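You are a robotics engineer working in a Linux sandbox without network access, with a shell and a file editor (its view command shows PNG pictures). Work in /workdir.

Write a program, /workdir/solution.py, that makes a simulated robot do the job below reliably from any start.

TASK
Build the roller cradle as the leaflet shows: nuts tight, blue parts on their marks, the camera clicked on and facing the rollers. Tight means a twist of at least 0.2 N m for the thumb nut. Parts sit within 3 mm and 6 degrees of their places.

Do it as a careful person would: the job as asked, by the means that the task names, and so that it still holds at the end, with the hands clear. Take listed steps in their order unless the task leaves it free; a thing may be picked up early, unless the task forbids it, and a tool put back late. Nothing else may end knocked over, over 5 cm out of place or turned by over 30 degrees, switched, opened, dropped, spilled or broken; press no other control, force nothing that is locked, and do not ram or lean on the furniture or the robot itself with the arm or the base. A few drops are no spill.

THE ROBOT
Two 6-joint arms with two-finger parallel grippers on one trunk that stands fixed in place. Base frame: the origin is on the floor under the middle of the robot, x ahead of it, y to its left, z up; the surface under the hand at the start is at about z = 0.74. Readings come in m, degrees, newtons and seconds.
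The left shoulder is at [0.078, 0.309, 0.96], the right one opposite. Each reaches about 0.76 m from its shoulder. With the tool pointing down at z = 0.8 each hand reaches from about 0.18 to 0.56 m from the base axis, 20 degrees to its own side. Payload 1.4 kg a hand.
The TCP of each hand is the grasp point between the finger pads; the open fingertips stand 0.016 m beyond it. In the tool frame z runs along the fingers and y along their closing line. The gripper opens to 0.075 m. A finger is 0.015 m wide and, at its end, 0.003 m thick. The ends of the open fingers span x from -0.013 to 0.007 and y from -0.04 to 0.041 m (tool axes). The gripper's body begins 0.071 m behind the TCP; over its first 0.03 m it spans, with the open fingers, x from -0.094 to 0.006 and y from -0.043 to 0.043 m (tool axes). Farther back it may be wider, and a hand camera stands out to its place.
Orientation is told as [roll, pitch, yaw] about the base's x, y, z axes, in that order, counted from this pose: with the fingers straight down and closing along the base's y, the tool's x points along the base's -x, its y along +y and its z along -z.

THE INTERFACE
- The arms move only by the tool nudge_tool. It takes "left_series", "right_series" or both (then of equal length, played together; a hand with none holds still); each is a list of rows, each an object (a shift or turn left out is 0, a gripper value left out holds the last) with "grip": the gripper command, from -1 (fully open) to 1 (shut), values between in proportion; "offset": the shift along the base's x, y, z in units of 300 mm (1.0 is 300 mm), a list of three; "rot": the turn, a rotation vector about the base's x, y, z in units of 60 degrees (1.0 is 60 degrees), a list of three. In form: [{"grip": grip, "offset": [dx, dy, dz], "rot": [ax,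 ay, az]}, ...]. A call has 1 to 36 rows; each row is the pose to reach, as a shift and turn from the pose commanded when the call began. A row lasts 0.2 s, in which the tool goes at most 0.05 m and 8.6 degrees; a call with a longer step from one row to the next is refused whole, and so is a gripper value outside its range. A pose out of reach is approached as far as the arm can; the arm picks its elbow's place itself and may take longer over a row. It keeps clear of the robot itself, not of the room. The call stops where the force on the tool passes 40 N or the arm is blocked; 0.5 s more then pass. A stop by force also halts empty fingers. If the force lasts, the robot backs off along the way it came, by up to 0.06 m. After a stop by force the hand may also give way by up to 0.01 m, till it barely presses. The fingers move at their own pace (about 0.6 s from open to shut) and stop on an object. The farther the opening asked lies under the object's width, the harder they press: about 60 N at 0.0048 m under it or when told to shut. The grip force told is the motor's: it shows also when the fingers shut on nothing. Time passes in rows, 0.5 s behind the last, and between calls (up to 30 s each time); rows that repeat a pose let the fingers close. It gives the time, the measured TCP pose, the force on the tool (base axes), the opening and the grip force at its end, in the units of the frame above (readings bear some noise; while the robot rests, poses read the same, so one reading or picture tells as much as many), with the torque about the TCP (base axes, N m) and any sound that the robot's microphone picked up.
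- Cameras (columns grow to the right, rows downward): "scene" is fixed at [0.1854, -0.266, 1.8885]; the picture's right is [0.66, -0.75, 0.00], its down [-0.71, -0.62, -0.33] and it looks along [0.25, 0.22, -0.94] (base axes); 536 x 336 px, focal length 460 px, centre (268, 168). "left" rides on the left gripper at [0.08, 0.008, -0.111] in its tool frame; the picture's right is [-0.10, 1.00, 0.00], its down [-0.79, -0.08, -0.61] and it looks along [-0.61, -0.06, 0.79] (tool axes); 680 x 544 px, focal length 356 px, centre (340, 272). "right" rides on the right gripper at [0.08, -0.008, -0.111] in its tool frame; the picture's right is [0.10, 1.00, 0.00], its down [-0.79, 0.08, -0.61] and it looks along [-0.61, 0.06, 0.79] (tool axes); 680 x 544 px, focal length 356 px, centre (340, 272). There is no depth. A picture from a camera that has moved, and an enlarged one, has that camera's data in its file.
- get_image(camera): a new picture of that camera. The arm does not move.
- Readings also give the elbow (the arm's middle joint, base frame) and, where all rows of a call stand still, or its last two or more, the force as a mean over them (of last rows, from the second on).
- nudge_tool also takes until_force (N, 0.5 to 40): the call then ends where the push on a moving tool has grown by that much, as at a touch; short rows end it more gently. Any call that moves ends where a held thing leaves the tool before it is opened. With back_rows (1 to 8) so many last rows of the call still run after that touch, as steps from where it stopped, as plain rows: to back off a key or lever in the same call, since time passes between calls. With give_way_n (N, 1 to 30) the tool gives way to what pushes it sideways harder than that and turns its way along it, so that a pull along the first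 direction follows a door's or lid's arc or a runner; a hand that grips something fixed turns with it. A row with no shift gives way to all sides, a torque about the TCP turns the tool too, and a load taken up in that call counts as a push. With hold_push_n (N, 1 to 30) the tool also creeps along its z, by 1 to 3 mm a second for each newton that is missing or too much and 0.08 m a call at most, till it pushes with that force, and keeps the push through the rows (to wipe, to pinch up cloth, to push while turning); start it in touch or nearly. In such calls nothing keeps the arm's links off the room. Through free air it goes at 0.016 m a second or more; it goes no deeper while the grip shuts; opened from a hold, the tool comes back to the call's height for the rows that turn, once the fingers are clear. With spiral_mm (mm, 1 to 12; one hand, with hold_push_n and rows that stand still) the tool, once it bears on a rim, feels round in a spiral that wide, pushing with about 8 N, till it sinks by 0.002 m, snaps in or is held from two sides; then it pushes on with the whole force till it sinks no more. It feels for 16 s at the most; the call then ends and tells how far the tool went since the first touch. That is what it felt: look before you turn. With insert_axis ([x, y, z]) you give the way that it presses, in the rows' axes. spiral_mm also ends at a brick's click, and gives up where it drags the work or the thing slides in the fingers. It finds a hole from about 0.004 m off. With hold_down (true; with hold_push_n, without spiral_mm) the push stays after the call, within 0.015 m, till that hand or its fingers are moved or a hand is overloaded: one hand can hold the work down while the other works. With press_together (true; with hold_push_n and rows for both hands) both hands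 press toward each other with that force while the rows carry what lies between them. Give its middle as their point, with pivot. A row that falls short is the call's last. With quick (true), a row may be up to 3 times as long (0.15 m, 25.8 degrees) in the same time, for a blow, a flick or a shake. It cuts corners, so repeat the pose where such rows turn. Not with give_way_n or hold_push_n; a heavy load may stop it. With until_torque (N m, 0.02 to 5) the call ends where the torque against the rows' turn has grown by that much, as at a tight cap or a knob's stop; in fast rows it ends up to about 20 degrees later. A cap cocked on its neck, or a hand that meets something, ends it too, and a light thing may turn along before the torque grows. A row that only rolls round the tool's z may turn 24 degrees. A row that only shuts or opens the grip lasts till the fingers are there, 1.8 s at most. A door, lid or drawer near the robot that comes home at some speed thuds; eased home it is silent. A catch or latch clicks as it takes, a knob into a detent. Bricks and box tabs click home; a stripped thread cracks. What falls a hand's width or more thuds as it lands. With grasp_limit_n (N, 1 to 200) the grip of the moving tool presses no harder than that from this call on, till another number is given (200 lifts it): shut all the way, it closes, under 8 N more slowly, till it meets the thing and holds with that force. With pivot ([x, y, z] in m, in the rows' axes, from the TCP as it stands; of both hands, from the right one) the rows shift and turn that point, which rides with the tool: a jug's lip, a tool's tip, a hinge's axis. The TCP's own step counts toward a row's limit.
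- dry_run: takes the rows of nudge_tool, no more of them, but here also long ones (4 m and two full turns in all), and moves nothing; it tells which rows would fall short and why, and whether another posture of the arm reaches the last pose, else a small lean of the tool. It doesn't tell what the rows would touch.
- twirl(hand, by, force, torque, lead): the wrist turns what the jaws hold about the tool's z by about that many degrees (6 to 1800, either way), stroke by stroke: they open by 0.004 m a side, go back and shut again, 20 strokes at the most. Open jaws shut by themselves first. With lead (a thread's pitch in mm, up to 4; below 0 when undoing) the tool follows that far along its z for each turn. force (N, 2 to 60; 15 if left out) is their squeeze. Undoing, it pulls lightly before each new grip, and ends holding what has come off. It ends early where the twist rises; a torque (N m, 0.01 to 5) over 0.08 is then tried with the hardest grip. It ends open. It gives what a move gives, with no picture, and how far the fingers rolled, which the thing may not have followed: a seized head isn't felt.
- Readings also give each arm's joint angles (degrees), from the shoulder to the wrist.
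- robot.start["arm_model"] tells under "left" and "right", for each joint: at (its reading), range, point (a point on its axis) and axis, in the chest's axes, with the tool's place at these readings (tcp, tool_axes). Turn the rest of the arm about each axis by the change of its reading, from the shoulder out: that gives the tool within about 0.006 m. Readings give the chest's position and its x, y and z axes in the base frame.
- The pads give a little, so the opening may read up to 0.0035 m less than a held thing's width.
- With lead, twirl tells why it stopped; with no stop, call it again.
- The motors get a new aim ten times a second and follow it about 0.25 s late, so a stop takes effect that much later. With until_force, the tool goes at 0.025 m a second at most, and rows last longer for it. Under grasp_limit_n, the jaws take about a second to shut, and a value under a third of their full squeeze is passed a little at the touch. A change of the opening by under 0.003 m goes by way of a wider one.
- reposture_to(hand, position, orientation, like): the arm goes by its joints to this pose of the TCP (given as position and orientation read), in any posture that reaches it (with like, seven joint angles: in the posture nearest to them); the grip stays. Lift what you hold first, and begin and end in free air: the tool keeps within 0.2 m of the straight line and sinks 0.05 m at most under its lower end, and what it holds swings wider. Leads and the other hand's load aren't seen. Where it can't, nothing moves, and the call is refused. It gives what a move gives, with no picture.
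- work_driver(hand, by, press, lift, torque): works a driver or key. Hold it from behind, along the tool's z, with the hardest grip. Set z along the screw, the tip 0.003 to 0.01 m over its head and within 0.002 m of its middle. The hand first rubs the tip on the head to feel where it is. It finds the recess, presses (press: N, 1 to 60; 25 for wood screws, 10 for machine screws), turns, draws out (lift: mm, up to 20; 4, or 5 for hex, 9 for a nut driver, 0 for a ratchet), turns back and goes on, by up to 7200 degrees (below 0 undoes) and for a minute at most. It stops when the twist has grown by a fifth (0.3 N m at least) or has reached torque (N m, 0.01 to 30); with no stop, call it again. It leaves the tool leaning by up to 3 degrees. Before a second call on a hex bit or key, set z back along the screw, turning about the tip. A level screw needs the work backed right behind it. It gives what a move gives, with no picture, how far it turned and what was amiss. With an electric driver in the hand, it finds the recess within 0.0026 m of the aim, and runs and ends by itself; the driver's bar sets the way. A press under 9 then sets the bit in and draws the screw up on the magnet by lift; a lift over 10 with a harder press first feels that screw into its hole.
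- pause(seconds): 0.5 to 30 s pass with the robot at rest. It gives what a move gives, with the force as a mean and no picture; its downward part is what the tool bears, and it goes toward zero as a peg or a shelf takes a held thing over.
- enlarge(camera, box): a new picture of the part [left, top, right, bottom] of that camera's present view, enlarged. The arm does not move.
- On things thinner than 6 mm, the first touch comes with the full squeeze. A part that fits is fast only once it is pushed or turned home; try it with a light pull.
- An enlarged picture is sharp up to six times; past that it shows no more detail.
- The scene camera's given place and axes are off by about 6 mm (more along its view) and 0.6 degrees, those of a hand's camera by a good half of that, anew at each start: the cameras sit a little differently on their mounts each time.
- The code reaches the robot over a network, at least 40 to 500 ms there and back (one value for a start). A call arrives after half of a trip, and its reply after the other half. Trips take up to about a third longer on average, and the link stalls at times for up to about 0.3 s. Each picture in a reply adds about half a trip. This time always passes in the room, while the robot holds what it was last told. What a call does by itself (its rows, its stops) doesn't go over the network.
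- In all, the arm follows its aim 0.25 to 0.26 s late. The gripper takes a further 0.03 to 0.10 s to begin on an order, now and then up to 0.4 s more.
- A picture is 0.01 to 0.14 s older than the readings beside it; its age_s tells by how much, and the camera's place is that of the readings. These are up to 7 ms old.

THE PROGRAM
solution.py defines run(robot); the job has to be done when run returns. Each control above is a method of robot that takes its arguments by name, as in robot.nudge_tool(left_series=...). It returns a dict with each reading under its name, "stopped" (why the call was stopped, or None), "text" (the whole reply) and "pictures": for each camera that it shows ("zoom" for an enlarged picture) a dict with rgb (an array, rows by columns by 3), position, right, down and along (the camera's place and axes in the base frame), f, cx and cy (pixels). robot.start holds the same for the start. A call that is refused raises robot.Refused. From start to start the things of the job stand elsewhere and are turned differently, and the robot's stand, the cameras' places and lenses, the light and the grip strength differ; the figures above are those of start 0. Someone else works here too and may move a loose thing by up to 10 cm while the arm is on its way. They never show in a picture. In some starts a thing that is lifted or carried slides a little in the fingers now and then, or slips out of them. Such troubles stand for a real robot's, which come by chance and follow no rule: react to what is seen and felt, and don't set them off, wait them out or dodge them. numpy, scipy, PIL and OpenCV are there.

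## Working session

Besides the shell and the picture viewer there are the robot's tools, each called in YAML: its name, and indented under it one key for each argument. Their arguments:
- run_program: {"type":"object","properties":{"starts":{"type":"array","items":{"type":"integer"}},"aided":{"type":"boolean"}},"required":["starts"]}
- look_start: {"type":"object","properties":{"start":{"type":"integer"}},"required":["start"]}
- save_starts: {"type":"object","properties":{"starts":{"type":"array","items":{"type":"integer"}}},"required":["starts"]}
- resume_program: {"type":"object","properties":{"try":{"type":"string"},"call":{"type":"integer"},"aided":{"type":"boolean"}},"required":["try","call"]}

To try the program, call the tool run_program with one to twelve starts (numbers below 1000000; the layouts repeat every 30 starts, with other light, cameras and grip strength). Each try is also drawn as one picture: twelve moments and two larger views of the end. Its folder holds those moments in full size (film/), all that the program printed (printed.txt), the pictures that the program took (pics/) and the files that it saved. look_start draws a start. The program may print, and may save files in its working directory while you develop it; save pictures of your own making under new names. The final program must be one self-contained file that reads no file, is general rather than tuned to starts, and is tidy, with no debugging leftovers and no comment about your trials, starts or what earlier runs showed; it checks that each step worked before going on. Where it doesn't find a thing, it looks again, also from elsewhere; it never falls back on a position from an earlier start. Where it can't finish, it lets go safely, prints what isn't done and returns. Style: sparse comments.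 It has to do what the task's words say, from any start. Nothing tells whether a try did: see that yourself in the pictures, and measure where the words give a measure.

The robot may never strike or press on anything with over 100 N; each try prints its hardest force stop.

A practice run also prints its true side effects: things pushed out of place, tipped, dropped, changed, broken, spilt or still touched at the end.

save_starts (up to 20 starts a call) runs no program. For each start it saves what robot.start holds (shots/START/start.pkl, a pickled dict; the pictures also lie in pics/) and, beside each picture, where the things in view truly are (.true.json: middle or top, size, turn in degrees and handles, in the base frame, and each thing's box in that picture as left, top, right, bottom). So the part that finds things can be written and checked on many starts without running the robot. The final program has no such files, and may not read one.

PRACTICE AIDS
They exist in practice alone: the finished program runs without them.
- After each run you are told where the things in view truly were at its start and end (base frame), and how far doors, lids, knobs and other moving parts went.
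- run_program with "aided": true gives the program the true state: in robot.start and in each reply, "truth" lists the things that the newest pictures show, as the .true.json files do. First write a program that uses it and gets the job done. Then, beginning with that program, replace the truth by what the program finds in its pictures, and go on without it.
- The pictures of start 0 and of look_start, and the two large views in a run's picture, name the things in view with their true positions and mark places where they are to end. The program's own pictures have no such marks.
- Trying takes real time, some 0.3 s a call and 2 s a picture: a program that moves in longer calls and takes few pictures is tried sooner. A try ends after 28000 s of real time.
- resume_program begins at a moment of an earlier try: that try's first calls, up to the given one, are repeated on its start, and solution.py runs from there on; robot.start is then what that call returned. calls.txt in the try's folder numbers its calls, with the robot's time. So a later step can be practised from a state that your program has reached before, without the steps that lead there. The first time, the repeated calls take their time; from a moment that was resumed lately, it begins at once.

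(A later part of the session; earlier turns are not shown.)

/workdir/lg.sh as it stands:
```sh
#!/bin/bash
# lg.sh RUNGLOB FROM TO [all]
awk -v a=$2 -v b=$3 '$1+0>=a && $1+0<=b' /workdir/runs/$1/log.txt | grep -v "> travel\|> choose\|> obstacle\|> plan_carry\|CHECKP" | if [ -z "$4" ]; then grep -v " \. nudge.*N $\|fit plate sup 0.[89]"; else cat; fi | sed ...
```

```bash
cd /workdir && cat m.py | head -30; cd runs/027_start152 && python3 ../../m.py ../../v/a.png 4 0.8 o/1085_camera.jpg o/1106_camera.jpg o/1122_camera.jpg o/1125_camera.jpg o/1127_camera.jpg o/1131_post.jpg o/1152_camera.jpg o/1164_camera.jpg o/1166_camera.jpg; ls pics | tail -50 | tr '\n' ' '; cd ../..; W=170 ./lg.sh 027_start152 1167 1215 | grep -v "fit saddle\|fit stop" | head -70
```

```text
import sys, cv2, numpy as np
# usage: m.py out cols scale files...
out, cols, sc = sys.argv[1], int(sys.argv[2]), float(sys.argv[3])
ims=[cv2.imread(f) for f in sys.argv[4:]]
ims=[cv2.resize(i,None,fx=sc,fy=sc,interpolation=cv2.INTER_CUBIC if sc>1 else cv2.INTER_AREA) for i in ims]
h=max(i.shape[0] for i in ims); w=max(i.shape[1] for i in ims)
rows=(len(ims)+cols-1)//cols
M=np.zeros((rows*h,cols*w,3),np.uint8)
for k,i in enumerate(ims):
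    M[k//cols*h:k//cols*h+i.shape[0],k%cols*w:k%cols*w+i.shape[1]]=i
    cv2.putText(M,sys.argv[4+k].split('/')[-1][:-4],(k%cols*w+3,k//cols*h+12),0,0.45,(0,255,255),1)
cv2.imwrite(out,M)
882_zoom.json 882_zoom.png 884_zoom.json 884_zoom.png 887_zoom.json 887_zoom.png 898_zoom.json 898_zoom.png 900_right.json 900_right.png 904_zoom.json 904_zoom.png 908_zoom.json 908_zoom.png 911_right.json 911_right.png 918_right.json 918_right.png 922_left.json 922_left.png 924_left.json 924_left.png 928_right.json 928_right.png 932_zoom.json 932_zoom.png 938_zoom.json 938_zoom.png 940_zoom.json 940_zoom.png 949_zoom.json 949_zoom.png 952_zoom.json 952_zoom.png 954_zoom.json 954_zoom.png 968_zoom.json 968_zoom.png 970_right.json 970_right.png 975_zoom.json 975_zoom.png 981_zoom.json 981_zoom.png 983_zoom.json 983_zoom.png 991_zoom.json 991_zoom.png 994_zoom.json 994_zoom.png 1180 1992.7 < overview cpu 5
1180 1992.7 > search
1180 1992.7 > scan_at
1181 2001.0 . repos r 0 [98.7 -523.9 1030.4] F [0 0 -0] Tz -0.02 gap 75.0 0N 
1183 2005.7 fit post sup 0.59 seen 67 d [0.0 -0.1 0.1 0.2 0.1 0.1] x2 0
1183 2005.7 fit rack sup 0.91 seen 141 d [-1.1 -0.5 -0.7 -0.1 0.2 0.0] x2 1
1183 2005.7 fit camera sup 0.65 seen 31 d [3.1 25.2 -0.1 0.1 -0.0 -2.3] x2 13
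1183 2005.7 < recover cpu 6
1183 2005.7 > advance <at camera [0 0]>
1183 2005.7 < choose <camera [518 -218 757]> 
1183 2005.7 TROUBLE no grasp reaches the camera
1183 2005.7 PRINT Trying again: no grasp reaches the camera.
1183 2005.7 > recover
1183 2005.7 > inspect
1183 2005.7 > hunt
1183 2005.7 > scan_at 0.26
1185 2008.5 fit post sup 0.59 seen 77 d [-0.1 -0.0 0.3 -0.2 0.0 0.3] x2 1
1185 2008.5 fit rack sup 0.88 seen 127 d [0.5 0.1 -1.0 -0.1 0.2 0.0] x2 2
1185 2008.5 < scan_at cpu 6
1185 2008.5 < hunt cpu 6
1185 2008.5 < recover cpu 6
1185 2008.5 > advance <at camera [0 0]>
1185 2008.5 < choose <camera [522 -30 768]> 
1185 2008.5 TROUBLE no grasp reaches the camera
1185 2008.5 PRINT Trying again: no grasp reaches the camera.
1185 2008.5 > recover
1186 2017.2 > inspect
1186 2017.2 > hunt
1186 2017.2 > scan_at 0.26
1188 2019.8 < scan_at cpu 20
1188 2019.8 > scan_at 0.26
1190 2046.8 . repos l 0 [95.7 524.3 1029.2] F [0 -0 0] Tz 0.00 gap 74.4 0N 
1192 2052.3 fit post sup 0.77 seen 46 d [-0.1 0.1 -0.0 -0.0 0.0 -0.4] x2 0
1192 2052.3 > scan_at 0.26
1194 2059.3 . repos r 0 [96.4 -522.7 1029.5] F [1 -0 1] Tz 0.00 gap 75.0 0N 
1196 2064.6 fit post sup 0.57 seen 85 d [-0.0 0.2 0.2 -0.4 0.0 -0.2] x2 1
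1196 2064.6 fit camera sup 0.74 seen 20 d [2.8 7.8 0.1 0.0 -0.0 0.2] x2 1
1196 2064.6 < hunt cpu 22
1196 2064.6 < recover cpu 22
1196 2064.6 > true_up <at end stop [-138 0]>
1198 2071.5 . repos l 0 [96.6 524.5 1029.5] F [-0 -0 0] Tz -0.01 gap 74.4 0N 
1203 2081.1 settle 2 [-0.3 -1.0 -5.8 -0.0 0.3 -0.1] -> [0.2 -0.9 1.8 -0.3 -0.3 -0.2] 
1207 2085.6 settle 2 [0.3 -0.8 -3.9 -0.1 -0.3 0.1] -> [0.4 -0.1 -0.7 0.0 -0.1 -0.0] 
1208 2086.7 > slide_to left
1208 2086.7 > align left 0.0005 1.5
1209 2086.7 > let_go left 0.0342
1212 2091.1 > accept left <end stop [489 79 803]> <at end stop [-138 0]>
1213 2091.1 BUILT <at end stop [-138 0]> [-0.5 0.2 1.1 0.4 0.1 0.0]
1213 2091.1 > advance <at camera [0 0]>
1213 2091.1 < choose <camera [515 -55 769]> 
1213 2091.1 TROUBLE no grasp reaches the camera
1213 2091.1 PRINT Trying again: no grasp reaches the camera.
1213 2091.1 > recover
1214 2093.8 > inspect
1214 2093.8 > hunt
1214 2093.8 > scan_at 0.26
```

View /workdir/v/a.png

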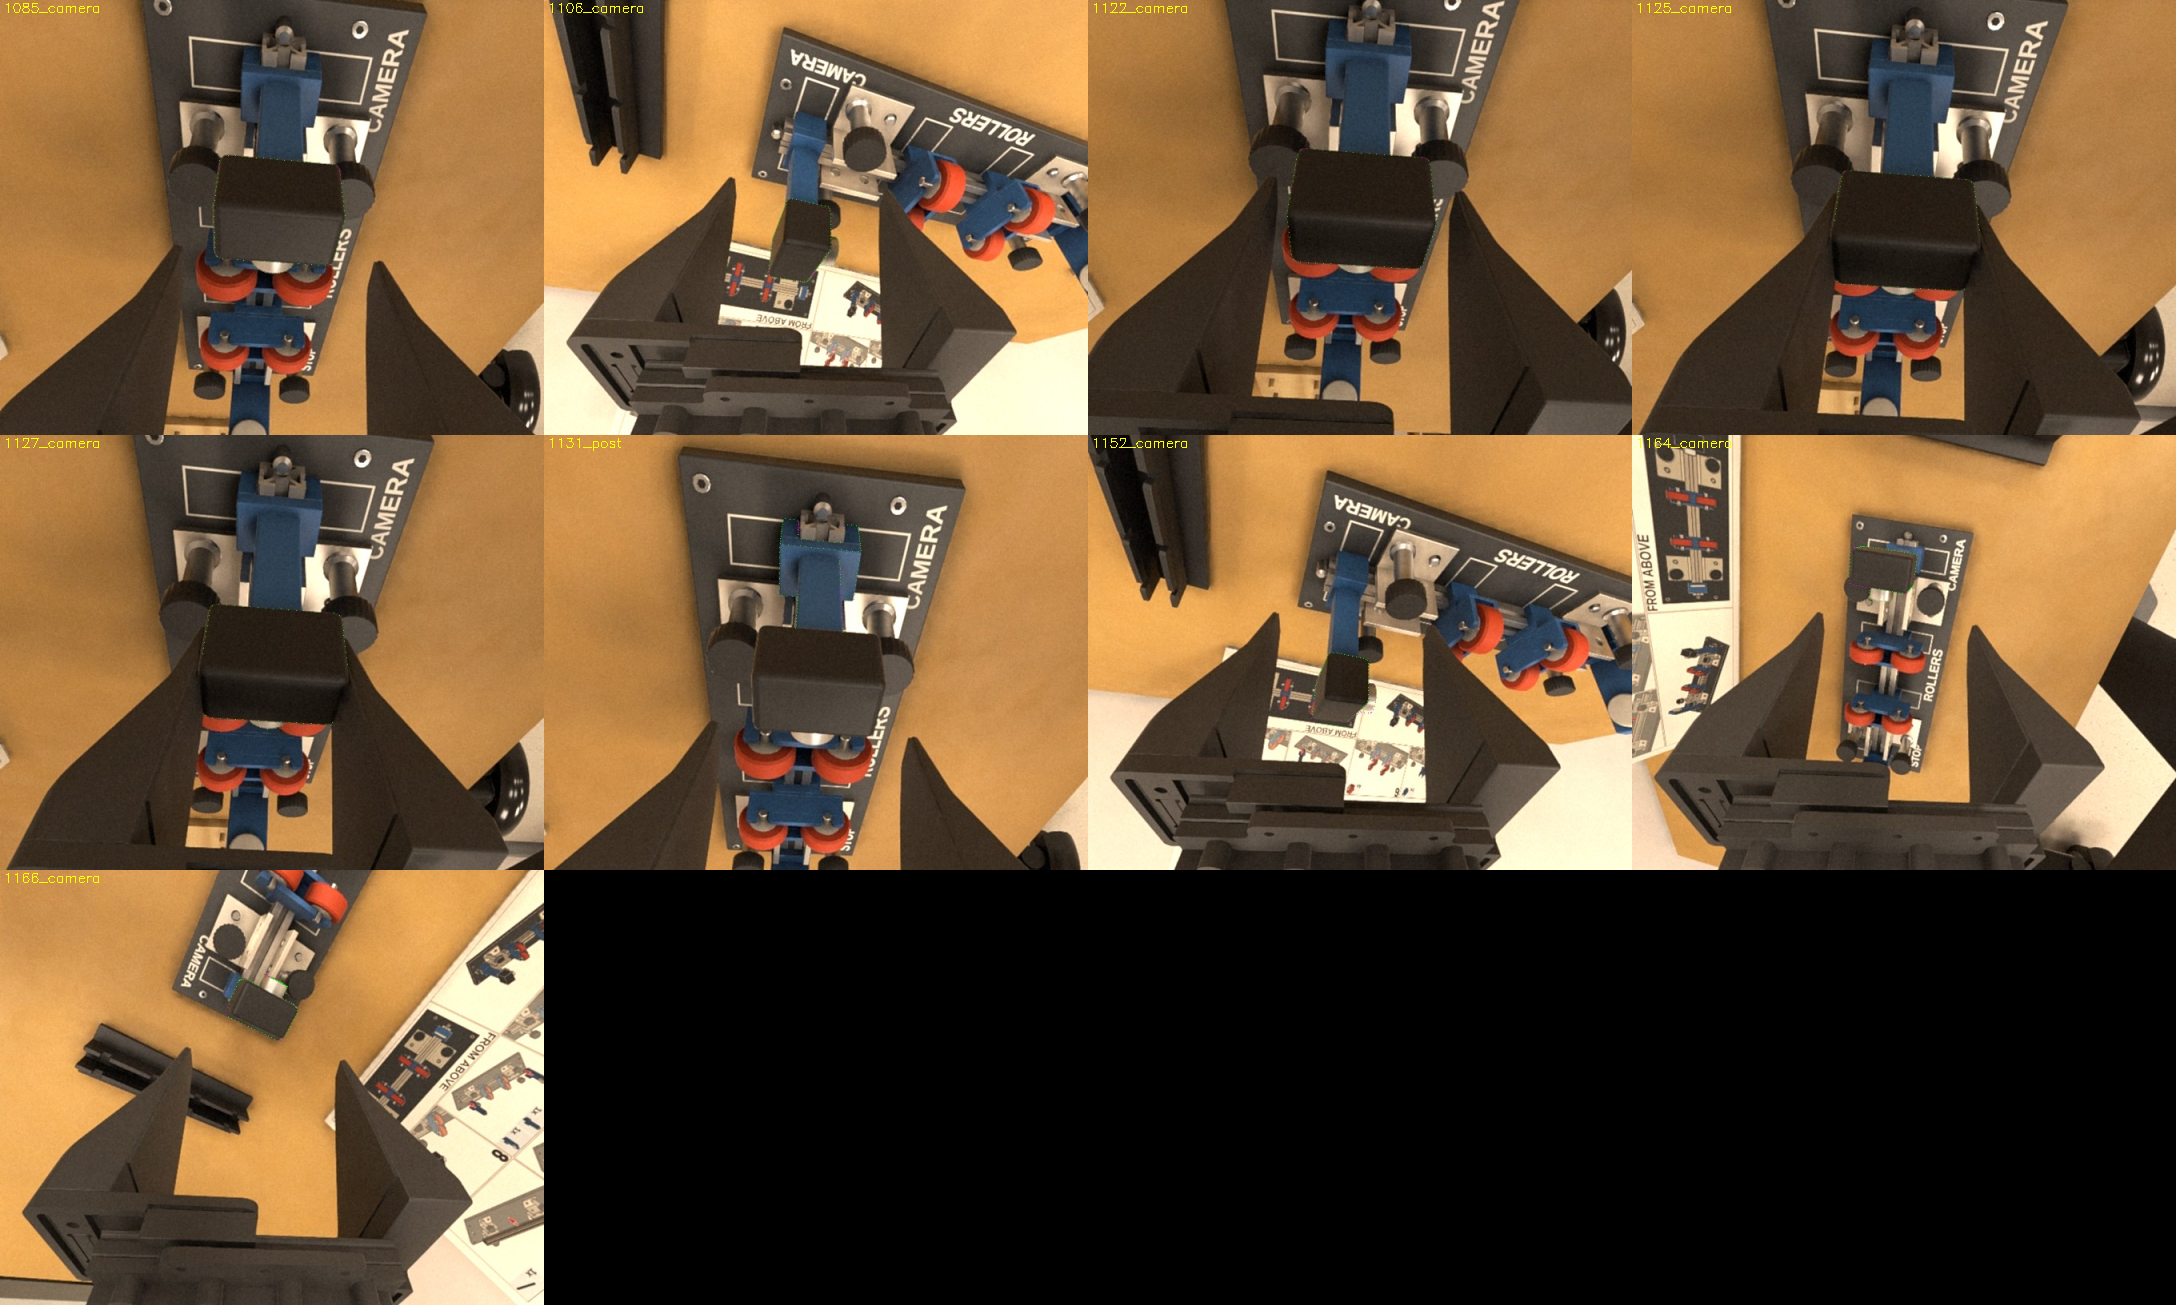

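```bash
cd /workdir && W=150 ./lg.sh 027_start152 1213 1226 all | grep -v "fit saddle\|fit stop\|fit plate" | head -40; cd runs/027_start152 && python3 ../../m.py ../../v/a.png 3 0.8 o/1196_plate.jpg o/1213_plate.jpg o/1218_plate.jpg o/1220_plate.jpg o/1222_plate.jpg o/1224_plate.jpg o/1241_plate.jpg o/1245_plate.jpg o/1265_plate.jpg
```

```text
1213 2091.1 BUILT <at end stop [-138 0]> [-0.5 0.2 1.1 0.4 0.1 0.0]
1213 2091.1 > advance <at camera [0 0]>
1213 2091.1 < choose <camera [515 -55 769]> 
1213 2091.1 TROUBLE no grasp reaches the camera
1213 2091.1 PRINT Trying again: no grasp reaches the camera.
1213 2091.1 > recover
1214 2093.8 . nudge l 7 [497.2 97.2 932.8] F [2 -1 1] Tz 0.03 gap 34.4 0N 
1214 2093.8 > inspect
1214 2093.8 > hunt
1214 2093.8 > scan_at 0.26
1215 2099.5 . nudge l 24 [97.9 523.6 1030.1] F [-1 1 -0] Tz -0.07 gap 34.4 0N 
1216 2100.3 . repos r 0 [96.7 -524.3 1029.9] F [0 0 0] Tz -0.01 gap 75.0 0N 
1217 2106.0 . nudge r 25 [481.9 -63.6 896.0] F [2 0 1] Tz 0.03 gap 75.0 0N 
1218 2106.0 fit post sup 0.69 seen 33 d [0.1 0.0 -0.0 0.4 -0.1 -0.0] x2 1
1218 2106.0 < scan_at cpu 10
1218 2106.0 > scan_at 0.26
1219 2118.0 . nudge r 6 [470.9 16.9 887.4] F [-0 -0 -0] Tz -0.02 gap 75.0 0N 
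1220 2118.0 < scan_at cpu 20
1220 2118.0 > scan_at 0.26
1221 2140.4 . nudge r 8 [493.0 -150.1 899.1] F [2 0 0] Tz -0.02 gap 75.0 0N 
1222 2140.4 fit post sup 0.46 seen 88 d [0.1 0.1 -0.1 0.2 -0.2 -0.2] x2 1
1222 2140.4 < scan_at cpu 43
1222 2140.4 > scan_at 0.26
1223 2172.6 . nudge r 7 [422.3 -58.7 897.3] F [7 4 1] Tz -0.02 gap 75.0 0N 
1224 2172.6 fit post sup 0.84 seen 60 d [0.2 -0.1 -0.3 0.0 -0.1 0.0] x2 0
1224 2172.6 < scan_at cpu 47
1224 2172.6 < hunt cpu 120
1224 2172.6 > overview
1225 2208.2 . nudge r 24 [96.7 -523.2 1030.4] F [-0 2 -0] Tz 0.05 gap 75.0 0N 
```

View /workdir/v/a.png

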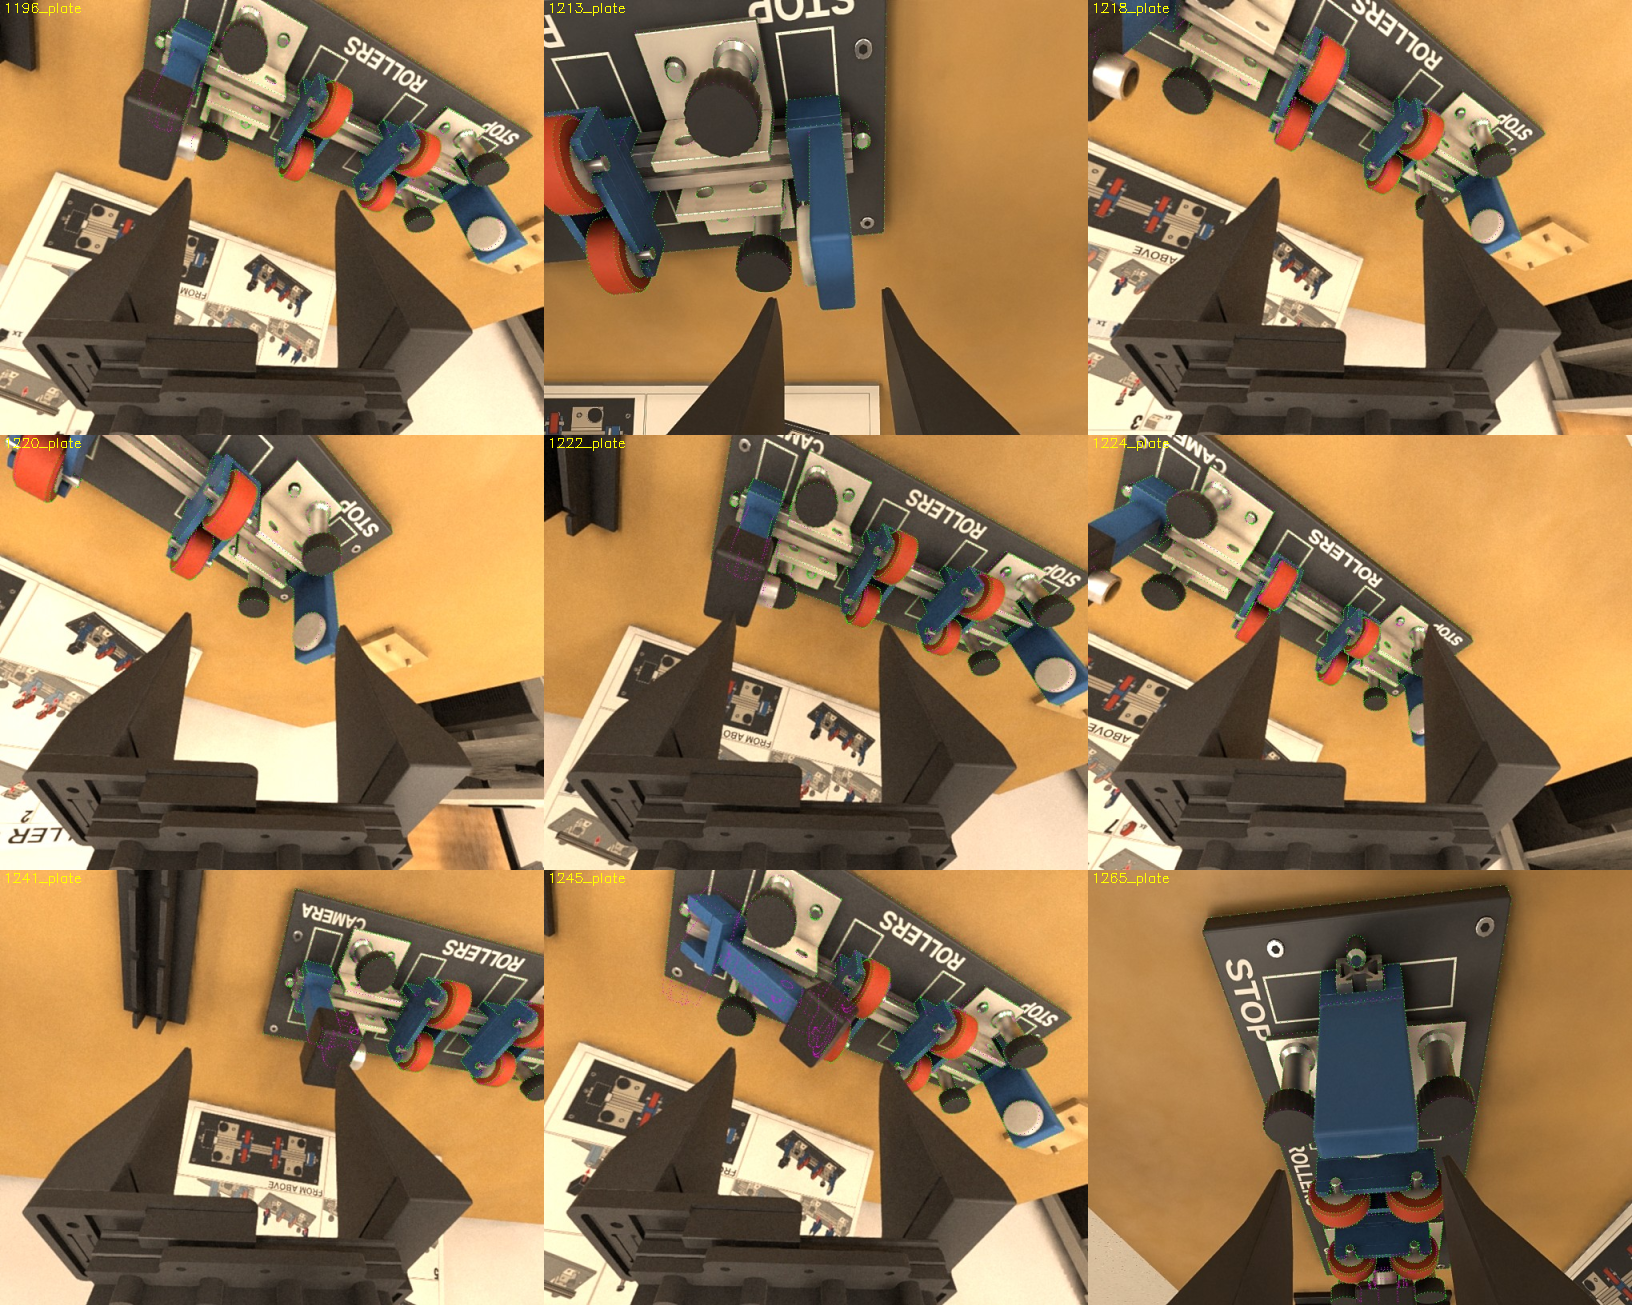

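```bash
cd /workdir && cat src/i_body.py src/j_arm.py src/k_plan.py
```

```text
# ---------------------------------------------------------------- the robot's body

HAND = Shape(PALM.solids + [lathe((-44, 0, 0), 2, [(-205, 30), (-110, 30)], BLACK, 8),
                            box((68, 101), (-23, 23), (-137, -105), BLACK), box((-16, 68), (-10, 10), (-128, -117), BLACK)], step=50)
LINK = Shape([lathe((0, 0, 0), 2, [(-45, 50), (300, 50)], BLACK, 8)], step=100)
KNUCKLE = Shape([box((-100, 45), (-50, 50), (-120, 35), BLACK)], step=100)
DECK = Shape([box((-100, 162), (-450, 450), (800, 860), BLACK)], step=500)


def finger_bodies(T, gap):
    return [(FINGERS[s], T @ pose(EY * s * gap / 2)) for s in (-1, 1)]


def arm_bodies(side, q, gap):
    T, joints = forward(side, q)
    pitches = q[1], q[1] + q[2] - FORE_BEND, q[1:4].sum()
    links = [pose(p, rot(EZ * q[0]) @ rot(EY * a)) for p, a in zip(joints[[0, 1, 3]], pitches)]
    return list(zip((LINK, LINK, KNUCKLE), links)) + [(HAND, T)] + finger_bodies(T, gap)


class Relief:
    """The heights of things, seen from above."""

    def __init__(self, bodies):
        corners = np.vstack([apply(T, shape.corners) for shape, T in bodies] + [GRID[150, 320]] * (not bodies))[:, :2]
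        self.low = corners.min(0) - 0.09
        self.heights = np.full(((corners.max(0) + 0.09 - self.low) / MM // 4 * 4).astype(int), TABLE_Z, np.float32)
        self.grown = {}
        for shape, T in bodies:
            for solid in shape.solids:
                self.add(solid, T)

    def add(self, solid, T):
        corners = (apply(T, solid.corners)[:, :2] - self.low) / MM
        (i, j), (k, m) = corners.min(0).astype(int), corners.max(0).astype(int) + 1
        normals = solid.planes[:, :3] @ T[:3, :3].T
        xy = (np.moveaxis(np.mgrid[i:k, j:m], 0, -1) + 0.5) * MM + self.low
        offsets = xy @ normals[:, :2].T + solid.planes[:, 3] - normals @ T[:3, 3]
        up = normals[:, 2] > 0.05
        top = (-offsets[..., up] / normals[up, 2]).min(-1)
        inside = (offsets + top[..., None] * normals[:, 2]).max(-1) < 0.2 * MM
        self.heights[i:k, j:m] = np.maximum(self.heights[i:k, j:m], np.where(inside, top, 0))

    def under(self, points, margin):
        """The greatest height within `margin` mm of each point."""
        step = 1 if margin < 4 else 2 if margin < 14 else 4
        if margin not in self.grown:
            coarse = cv2.dilate(self.heights, np.ones((step, step)), anchor=(0, 0))[::step, ::step]
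            disc = cv2.getStructuringElement(cv2.MORPH_ELLIPSE, (2 * int(margin / step) + 1,) * 2)
            self.grown[margin] = cv2.dilate(coarse, disc)
        grown = self.grown[margin]
        index = ((points[..., :2] - self.low) / (step * MM)).astype(int)
        return grown[index[..., 0].clip(0, grown.shape[0] - 1), index[..., 1].clip(0, grown.shape[1] - 1)]

    def spares(self, poses, points, margin, headroom=None):
        placed = points @ poses[:, :3, :3].transpose(0, 2, 1) + poses[:, None, :3, 3]
        return (placed[..., 2] - self.under(placed, margin)).min(1) > (margin if headroom is None else headroom) * MM

    def admits(self, poses, gap, extra=0):
        """For which tool poses the hand keeps off everything, with `extra` mm to spare."""
        ok = np.ones(len(poses), bool)
        for points, margin, headroom in ((finger_points(gap), 1 + extra, 1.5 + max(extra - 5, 0)), (HAND_POINTS, 7 + extra, None),
                                         (finger_points(gap, FINGER_ROOT), 3 + extra, None), (WRIST_POINTS, 48 + extra, None)):
            ok[ok] = self.spares(poses[ok], points, margin, headroom)
        return ok


FINGER_ROOT = cloud(FINGERS[1].solids[1:], 11)
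HAND_CORNERS = np.vstack([s.corners for s in HAND.solids[:3]])
HAND_POINTS = cloud(HAND.solids, 18)
WRIST_POINTS = np.array([(-44, 0, -170), (-44, 0, -240)]) * MM
LINE_OF_SIGHT = np.linspace((80, 0, -111), (10, 0, 8), 8) * MM


# ---------------------------------------------------------------- moving a soft arm

STIFFNESS = np.array([80, 80, 80, 10, 10, 10])
FRICTION = np.array([0.2, 0.65, 0.6, 0.33, 0.4, 0.45]) * DEG
PACE = np.array([2.5, 3, 5, 5.5, 5.5, 22]) * DEG
LOOKOUT = np.array([35, -15, 95, 80, 0, 0]) * DEG
JOINT_SETS = np.array(list(itertools.product((0, 1), repeat=6))[1:])


class Trouble(Exception):
    """A step did not go as planned."""


def orientation_of(T):
    R = T[:3, :3] @ DOWN
    return [math.degrees(a) for a in (math.atan2(R[2, 1], R[2, 2]), -math.asin(R[2, 0]), math.atan2(R[1, 0], R[0, 0]))]


def row_length(A, B):
    return (np.linalg.norm(difference(A, B).reshape(2, 3), axis=1) / (0.047, 8.1 * DEG)).max()


class Arm:
    def __init__(self, robot, side):
        self.robot, self.side, self.sign = robot, side, 1 if side == 'left' else -1
        self.home = np.array([75 * self.sign, -8, 100, 80, 0, 30 * self.sign]) * DEG
        self.q = self.read(robot.start)
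        self.aim, self.play_side, self.opening = self.q, np.zeros(6), OPEN
        self.first_view = View(robot.start['pictures'][side])
        self.cal = Calibration(side, inv(forward(side, self.q)[0]) @ self.first_view.T)
        self.kicks = np.array([FRICTION, FRICTION]) * 1.1
        self.held, self.hold, self.width, self.clicked = None, None, 0, False
        self.anchor()

    def read(self, reply):
        """Takes in the readings and gives the joint angles that agree best with them."""
        side, s = self.side, self.sign
        self.gap = reply[side + '_finger_gap']
        a, (roll, pitch, yaw) = reply[side + '_joint angles'], np.array(reply[side + '_orientation']) * DEG
        q = np.array([-s * a[0], a[1], a[3], a[4], s * (a[5] - 90), -s * a[6]]) * DEG
        T = pose(reply[side + '_position'], rot(EZ * yaw) @ rot(EY * pitch) @ rot(EX * roll) @ DOWN)
        J = jacobian(side, q) / UNITS[:, None]
        return q + np.linalg.solve(J.T @ J + np.eye(6) * 2 / DEG ** 2, J.T @ (difference(T, forward(side, q)[0]) / UNITS))

    def note(self, reply):
        q = self.read(reply)
        self.play_side = np.clip(self.play_side + (q - self.q) / (0.2 * DEG), -1, 1)
        self.cal.forget(1 - 0.97 * math.exp(-norm(q - self.q) / (40 * DEG)))
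        self.q, self.clicked = q, self.clicked or 'snap' in reply['text'] or 'click' in reply['text']

    def anchor(self):
        """Makes the commanded pose the present one, so that it is known again."""
        T = forward(self.side, self.q)[0]
        self.aim = self.q
        try:
            self.note(self.robot.reposture_to(hand=self.side, position=T[:3, 3].tolist(), orientation=orientation_of(T)))
        except self.robot.Refused:
            pass

    @property
    def state(self):
        return self.q, self.play_side, self.aim - self.q

    @property
    def tool(self):
        return self.cal.tool(*self.state)

    @property
    def parked(self):
        return np.abs(self.q - self.home).max() < 3 * DEG

    @property
    def carried(self):
        return self.tool @ self.hold

    @property
    def holding(self):
        return self.gap > max(self.width - 6 * MM, 2 * MM)

    @property
    def grasps(self):
        return inv(self.hold)[None], np.array([self.width]), np.zeros(1)

    def bodies(self):
        return arm_bodies(self.side, self.q + self.cal.x[Calibration.ZERO], self.gap)

    def send(self, aims, opening=None, **options):
        """Commands the joint angles row by row; gives the reason if the robot stopped short."""
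        self.opening = self.opening if opening is None else float(np.clip(opening, 0, OPEN))
        path, todo = [(self.aim, forward(self.side, self.aim)[0])], [np.clip(q, *LIMITS.T) for q in aims][::-1]
        while todo:
            T = forward(self.side, todo[-1])[0]
            excess = row_length(T, path[-1][1]) / (3 if options.get('quick') else 1)
            if excess > 1:
                todo.append(path[-1][0] + (todo[-1] - path[-1][0]) / math.ceil(excess * 1.05))
            else:
                path.append((todo.pop(), T))
        for k in range(1, len(path), 36):
            steps = [difference(T, path[k - 1][1]) for _, T in path[k:k + 36]]
            rows = [{'offset': (d[:3] / 0.3).tolist(), 'rot': (d[3:] / (60 * DEG)).tolist(), 'grip': 1 - 2 * self.opening / OPEN}
                    for d in steps]
            reply = self.robot.nudge_tool(**{self.side + '_series': rows}, **options)
            self.note(reply)
            self.aim = path[k + len(rows) - 1][0]
            stopped = reply['stopped'] or 'out of reach' * ('out of reach' in reply['text'])
            if stopped:
                self.anchor()
                return stopped

    def move(self, aims, opening=None, **options):
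        stopped = self.send(aims, opening, **options)
        if stopped:
            raise Trouble(stopped)

    def grip(self, opening, **options):
        self.send([self.aim], opening, **options)

    def pushing(self, q, force, point=PAD, torque=(0, 0, 0)):
        """The aim at which the arm, standing at q, presses with this force through a point of the tool's frame."""
        J = lever(forward(self.side, q)[0][:3, :3] @ point) @ jacobian(self.side, q)
        return q + J.T @ np.append(force, torque) / STIFFNESS

    def twist(self, point):
        """The clockwise torque that the motors put on an upright axis through the point."""
        J = lever(point - self.tool[:3, 3]) @ jacobian(self.side, self.q)
        return -np.linalg.solve(J.T, STIFFNESS * (self.aim - self.q))[5]

    def resting(self, q):
        return self.pushing(q, EZ * self.held.kind.weight, apply(self.hold, self.held.shape.centre)) if self.held else q

    def led(self, path):
        """Aims that lead the joints along the path against their friction."""
        steps = np.diff([self.q] + list(path), axis=0)
        return [self.resting(q) + FRICTION * np.clip(d * len(path) / (0.4 * DEG), -1, 1) for q, d in zip(path, steps)]

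    def eased(self, a, b):
        """Rows from one set of joint angles to another that begin and end slowly."""
        poses = [forward(self.side, q)[0] for q in np.linspace(a, b, 7)]
        rows = np.arange(int(6.3 * max(row_length(*pair) for pair in zip(poses, poses[1:]))) + 3) + 0.5
        speeds = np.minimum(np.minimum(rows, rows[::-1]), 2)
        return a + np.outer(np.cumsum(speeds) / speeds.sum(), b - a)

    def glide(self, path, opening=None):
        aims = self.led(path)
        self.move(aims + [aims[-1], self.resting(path[-1])], opening)

    def joints(self, T):
        if self.cal.room(T)[1] < 0:
            raise Trouble('a place is out of reach')
        return self.cal.joints(T)

    def line(self, T, step=12, start=None):
        start = self.tool if start is None else start
        way = difference(T, start)
        n = int(np.abs(way / UNITS * (1, 1, 1, 2, 2, 2)).max() / step) + 1
        return [self.joints(moved(start, way * (k + 1) / n)) for k in range(n)]

    def above(self, T, height):
        """Joint angles with the tool that far over T; the shoulder lifts it where a straight lift is out of reach."""
        straight = next((h for h in np.linspace(height, 0, 9) if self.cal.room(shifted(T, EZ * h))[0][2] > 28 * DEG
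                         and self.cal.room(shifted(T, EZ * h))[1] > 2 * DEG), 0)
        q = self.cal.joints(shifted(T, EZ * straight))
        q[1] -= (height - straight) / norm((T[:3, 3] - ARM_BASE[self.side])[:2])
        return q

    def rise(self, height, opening=None, step=12):
        T, n = self.tool, int(height / (step * MM)) + 1
        self.glide([self.above(T, height * (k + 1) / n) for k in range(n)], opening)

    def miss(self, T, point, allowed):
        """The error at a point of the tool's frame and how the joints change it, in units of what is allowed."""
        tool = self.tool
        scale = lever(tool[:3, :3] @ point) / (np.array(allowed) * UNITS)[:, None]
        return scale @ difference(T, tool), scale @ jacobian(self.side, self.q)

    def settle(self, T, allowed=(0.8, 0.8, 1, 1, 1, 1), point=PAD, tries=8):
        """Taps single joints over their friction till the tool is within so many mm and degrees of T."""
        for k in range(tries):
            miss, J = self.miss(T, point, allowed)
            if np.abs(miss).max() < 1 + 0.1 * k:
                return True
            if k == 4 and np.abs(miss).max() > 2.5:
                self.anchor()
            Js = J * JOINT_SETS[:, None]
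            steps = np.linalg.solve(Js.transpose(0, 2, 1) @ Js + np.eye(6) / (3 * DEG) ** 2, (miss @ Js)[..., None])[..., 0]
            step = steps[np.argmin(((steps @ J.T - miss) ** 2).sum(1) + ((Js * 0.025 * DEG) ** 2).sum((1, 2)))]
            if np.abs(step).max() > 0.9 * DEG:
                self.glide([self.q + step])
                continue
            before, which = self.q, ((step > 0).astype(int), range(6))
            rest = self.resting(before + step)
            self.move([rest + np.sign(step) * self.kicks[which] + 0.5 * step, rest])
            self.kicks[which] += 0.7 * np.clip(np.sign(step) * (before + step - self.q), -0.15 * DEG, 0.2 * DEG)
            self.kicks = np.clip(self.kicks, 0.4 * FRICTION, 2.2 * FRICTION)
        return np.abs(self.miss(T, point, allowed)[0]).max() < 2

    def picture(self, point=None, zoom=1):
        if zoom > 1:
            view = copy.copy(self.first_view)
            view.T = self.tool @ self.cal.mount
            size = np.array(view.rgb.shape[1::-1])
            corner = np.clip(view.project(point) - size / zoom / 2, 0, size - size / zoom).astype(int)
            box = corner.tolist() + (corner + size / zoom).astype(int).tolist()
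            view = View(self.robot.enlarge(camera=self.side, box=box)['pictures']['zoom'])
        else:
            view = View(self.robot.get_image(camera=self.side)['pictures'][self.side])
        view.T = self.tool @ self.cal.mount
        return view


# ---------------------------------------------------------------- planning grasps and ways

# room beside each open finger, further margin (mm), cost
ROOMINESS = [(3.5, 0, 2.5), (5, 2, 0.8), (8, 5, 0)]
REGRASP = 3.5


def lean_of(T):
    return np.arctan2(-T[..., 2, 0], -T[..., 2, 2])


def strain(arm, poses):
    """The cost of holding the tool at these poses; infinite if out of reach or against the robot's deck."""
    q, room = arm.cal.room(poses)
    cost = 2 * ramp(room, 12 * DEG, 3 * DEG) + 14 * ramp(q[:, 2], 58 * DEG, 20 * DEG) ** 2 + 2 * ramp(np.abs(q[:, 4]), 45 * DEG, 80 * DEG)
    ok = (room > 3 * DEG) & (q[:, 2] > 20 * DEG) & (q[:, 2] < 160 * DEG) & (np.abs(q[:, 0]) < 95 * DEG)
    near = ok & (poses[:, 0, 3] < 0.42)
    hand = hand_points(arm.side, q[near], HAND_CORNERS)
    ok[near] = ~((DECK.distance(hand) < 0.01) | (np.linalg.norm((hand - ARM_BASE[arm.side])[..., :2], axis=-1) < 0.07)).any(1)
    cost[near] += 5 * (DECK.distance(hand_points(arm.side, q[near], LINE_OF_SIGHT)) < 0.015).any(1)
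    return np.where(ok, cost, np.inf)


class Stance:
    """A thing at one pose, and what each of its grasps costs there for each arm.

    twist: the fingers come at it askew and turn it as they shut; sweep: through so many twins it is to be turned on.
    """

    def __init__(self, arms, kind, T, relief, lift=0.0, twist=0, sweep=0, grasps=None):
        self.kind, self.T = kind, T
        self.grasps, self.widths, costs = grasps or kind.grasps
        self.poses = poses = (T @ kind.twins)[:, None] @ self.grasps
        if twist:
            pads = poses[..., :3, :3] @ TIP
            poses[..., :3, :3] = rot(EZ * twist) @ poses[..., :3, :3]
            poses[..., :3, 3] += pads - poses[..., :3, :3] @ TIP
            costs = costs + np.where(self.widths < 26 * MM, abs(twist) / (5 * DEG), np.inf)
        twin, grasp = np.nonzero((np.abs(poses[..., 2, 1]) < 0.26) & (np.abs(lean_of(poses) - 8 * DEG) < 66 * DEG))
        poses = poses[twin, grasp]
        cost = (np.array([np.maximum(strain(arm, poses), strain(arm, pose(EZ * lift) @ poses) if lift else 0) for arm in arms])
                + ((lean_of(poses) - 15 * DEG) / (35 * DEG)) ** 2 + 8 * np.abs(poses[:, 2, 1]) + costs[grasp] / 2)
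        tightness, opening = np.full(len(poses), np.inf), np.zeros(len(poses))
        own, centred = kind.relief(T)
        for width in np.unique(self.widths):
            i = np.flatnonzero((self.widths[grasp] == width) & np.isfinite(cost).any(0))
            width = (width + 0.04 * abs(math.sin(twist))) / math.cos(twist)
            i = i[own.spares(centred @ poses[i], HAND_POINTS, 5)]
            for spare, extra, penalty in ROOMINESS:
                gap = min(width + 2 * spare * MM, OPEN)
                i = i[relief.admits(poses[i], gap, extra) & relief.spares(poses[i], finger_points(width), 1, 1.5 + 0.4 * extra)]
                passing = i[own.spares(centred @ poses[i], finger_points(max(gap - extra * MM, width + 7 * MM)), 1)]
                tightness[passing], opening[passing] = penalty, gap
        self.table = np.full((len(arms),) + self.poses.shape[:2], np.inf)
        self.table[:, twin, grasp] = cost + tightness
        self.table = np.max([np.roll(self.table, k, 1) for k in range(sweep + 1)], axis=0)
        self.openings = np.zeros(self.poses.shape[:2])
        self.openings[twin, grasp] = opening
        self.costs = self.table.min(1)

    def chosen(self, a, g):
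        """The thing's pose as this arm's grasp takes it, the tool's pose and the opening of the fingers."""
        twin = self.table[a, :, g].argmin()
        return self.T @ self.kind.twins[twin], self.poses[twin, g], self.openings[twin, g]


class Carry:
    """One taking up and setting down."""

    def __init__(self, arms, source, target):
        total = source.costs + target.costs
        a, g = np.unravel_index(total.argmin(), total.shape)
        self.arm, self.cost, self.end = arms[a], total[a, g], target.T
        self.grasp, self.width = source.grasps[g], source.widths[g]
        self.start, tool, self.opening = source.chosen(a, g)
        self.approach = inv(self.start) @ tool


def free_spots(world, relief, count=9):
    free = world.table & (relief.under(GRID, 4) < TABLE_Z + MM) & cv2.morphologyEx(world.bare, cv2.MORPH_CLOSE, np.ones((21, 21)))
    room = cv2.distanceTransform(free, cv2.DIST_L2, 5) * CELL
    merit = np.minimum(room, 0.075) - 0.03 * np.abs(GRID[..., 1]) - 0.1 * np.abs(GRID[..., 0] - 0.38)
    merit[(room < 0.04) | (GRID[..., 0] > 0.56) | (np.abs(GRID[..., 1]) > 0.52) | (cv2.erode(world.table, np.ones((45, 45))) == 0)] = -1
    spots = []
    while len(spots) < count and merit.max() > 0:
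        spots.append(GRID[np.unravel_index(merit.argmax(), merit.shape)])
        merit[np.linalg.norm(GRID - spots[-1], axis=-1) < 0.09] = -1
    return spots


def stopovers(world, arms, kind, relief, rests, grasps=None):
    """Stances on free places of the table."""
    stances = []
    for spot, rest in itertools.product(free_spots(world, relief), rests):
        for yaw in np.arange(0, 360 / kind.repeats(rest) - 1, 30) * DEG:
            T = standing(*spot, yaw) @ rest
            skin = apply(T, kind.shape.skin[0])
            if relief.under(skin, 12).max() < TABLE_Z + MM and world.table[cell_of(skin)].all():
                stances.append(Stance(arms, kind, T, relief, 0.02, grasps=grasps))
    return stances


def source_stance(arms, thing, relief):
    stances = [Stance(arms, thing.kind, thing.T, relief)]
    if stances[0].costs.min() > 4 and thing.kind not in (ROLLER, NUT):
        stances += [Stance(arms, thing.kind, thing.T, relief, twist=a * DEG) for a in (-36, -24, -12, 12, 24, 36)]
    return min(stances, key=lambda s: s.costs.min())


def target_stance(arms, place, goal, relief, grasps=None):
    stance = Stance(arms, place.kind, goal, relief, place.entries[0] + 0.008, sweep=5 * (place.kind is NUT), grasps=grasps)
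    stance.costs *= 3 if place.kind is NUT else 1.5
    return stance


def plan_carry(world, arms, thing, place=None, goal=None):
    """The next carry on the cheapest way to the place; with no place, one that takes the thing out of the way."""
    kind, relief = thing.kind, Relief(world.bodies(thing))
    source = source_stance(arms, thing, relief)
    rests = kind.rests[:1] if (thing.T @ kind.twins)[:, 2, 2].max() > 0.9 else kind.rests
    if place is None:
        stops = stopovers(world, arms, kind, Relief(world.bodies()), rests)
        carries = [Carry(arms, source, stop) for stop in stops if norm(stop.T[:3, 3] - thing.centre) > 0.12]
        return min((c for c in carries if np.isfinite(c.cost)), key=lambda c: c.cost, default=None)
    target = target_stance(arms, place, goal, relief)
    best = Carry(arms, source, target)
    regrasp = REGRASP * (3 if kind is ROLLER else 1)
    stops = stopovers(world, arms, kind, relief, rests) if best.cost > source.costs.min() + target.costs.min() + regrasp else []
    if stops:
        costs, onward = np.array([s.costs for s in stops]), target.costs
        for _ in range(3):
            remaining = (costs + onward).min((1, 2)) + regrasp
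            onward = np.minimum(onward, (costs + remaining[:, None, None]).min(0))
        if kind is NUT and thing.T[2, 2] < -0.9:
            # The hand can't lay it quite flat from its head; it settles as the fingers open.
            stops = [Stance(arms, kind, turned(s.T, np.cross(EZ, s.T[:3, 2]) * 20 * DEG, apply(s.T, EZ * 0.05)), relief, 0.02) for s in stops]
        totals = np.array([(s.costs + source.costs).min() for s in stops]) + remaining
        if totals.min() < best.cost:
            best = Carry(arms, source, stops[totals.argmin()])
    return best if np.isfinite(best.cost) else None


def plan_strokes(arms, relief, seat):
    """The arm and grasp that turn a knob farthest, where a stroke begins, and how far it goes."""
    plans = []
    for arm, lean in itertools.product(arms, range(-10, 60, 5)):
        R = rot(EY * -lean * DEG) @ DOWN
        x, _, z = (FINGERTIP @ R.T).T
        low = x[z < z.min() + 4 * MM]
        grasp = pose((-(low.min() + low.max()) / 2, 0, 43 * MM - z.min()), R)
        starts = np.array([standing(*seat[:3, 3], heading(ARM_BASE[arm.side] - seat[:3, 3]) + a * DEG) for a in range(0, 360, 5)])
        poses = starts @ grasp
        ok = (np.maximum(strain(arm, poses), strain(arm, pose(EZ * 0.012) @ poses)) < 1.2) & relief.admits(poses, 0.04, 3)
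        for a, b in np.flatnonzero(np.diff(np.pad(ok, 1))).reshape(-1, 2):
            plans.append((min(b - a, 43) * 10 - 2 * abs(lean) - 30 * arm.parked, arm, grasp, starts[b - 1], (b - a - 1) * 5 * DEG))
    if max((p[-1] for p in plans), default=0) < 30 * DEG:
        raise Trouble('there is no room to turn the thumb nut')
    return max(plans, key=lambda p: p[0])[1:]


def plan_way(arm, relief, goal, opening):
    """Joint angles of a way to the goal that keeps the hand and its load off everything."""
    load = apply(arm.hold, np.vstack([arm.held.shape.skin[0], arm.held.shape.corners])) if arm.held else np.array([PAD])
    outline = np.vstack([load, HAND_POINTS, finger_points(arm.gap)])
    ends = np.array([apply(arm.cal.tool(q), load[::9]) for q in (arm.q, goal)])

    @cache
    def clear(a, b):
        n = int(np.abs(np.subtract(b, a) * (1, 1, 1, 0.5, 0.5, 0.3)).max() / (1.5 * DEG)) + 2
        poses = np.array([arm.cal.tool(q) for q in np.linspace(a, b, n)])
        away = np.array([np.linalg.norm(apply(T, load[::9]) - ends, axis=2).max(1).min() for T in poses])
        for near, far, extra in ((0.01, 0.04, 0), (0.04, 0.09, 5), (0.09, 9, 17)):
            some = poses[(away > near) & (away <= far)]
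            if (any(DECK.distance(apply(inv(arm.cal.base) @ T, outline)).min() < (3 + extra) * MM for T in some)
                    or not all(relief.admits(some, gap, extra).all() for gap in {arm.gap, opening or arm.gap})
                    or arm.held and not relief.spares(some, load, 3 + extra).all()):
                return False
        return True

    def lifted(q, k):
        up = q - np.array([0, 9, 0, 0, 0, 0]) * k * DEG
        folded = up + np.array([0, -6, 9, 0, 0, 0]) * k * DEG * ramp(q[2], 110 * DEG, 60 * DEG)
        return [np.clip(v, *(LIMITS.T * 0.97)) for v in (q + (up - q) / max(k, 1), folded)][max(2 - k, 0):]

    asides = [moved(arm.tool, np.array([x, 0, 0, 0, 0, a * DEG])) for x in (0.035, 0.01) for a in (0, -15, 15, -28, 28)]
    starts = [[arm.q]] + [[arm.q, arm.cal.joints(T)] for T in asides if arm.cal.room(T)[1] > 2 * DEG]
    for start, i, k in sorted(itertools.product(starts, range(5), range(5)), key=lambda c: 4 * len(c[0]) + c[1] + c[2]):
        way = start + lifted(start[-1], i) + lifted(goal, k)[::-1] + [goal]
        if all(clear(tuple(a), tuple(b)) for a, b in zip(way, way[1:])):
            return way
    raise Trouble('no free way for the hand')


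def plan_view(arm, relief, point, distance, roll=0):
    """Joint angles from which the hand's camera looks steeply down on the point, clear of the fingers."""
    sight = arm.cal.mount[:3, 3] + distance * rot(EY * -21 * DEG)[:, 2]
    out = heading(point - ARM_BASE[arm.side])
    turns = [rot(EZ * out) @ rot(EY * -tip * DEG) @ rot(EZ * yaw * DEG) @ rot(EY * back * DEG) @ DOWN
             for tip in range(0, 61, 6) for yaw in range(-100, 101, 20) for back in (0, 15)]
    poses = np.array([pose(point - R @ sight, R) for R in turns])
    cost = (strain(arm, poses) + 5 * (poses[:, 2, :3] @ unit(sight - arm.cal.mount[:3, 3]))
            + np.abs(arm.cal.room(poses)[0][:, 5] - roll * DEG) / (40 * DEG))
    cost[~relief.admits(poses, OPEN, 17)] = np.inf
    return arm.cal.joints(poses[cost.argmin()]) if np.isfinite(cost.min()) else None
```

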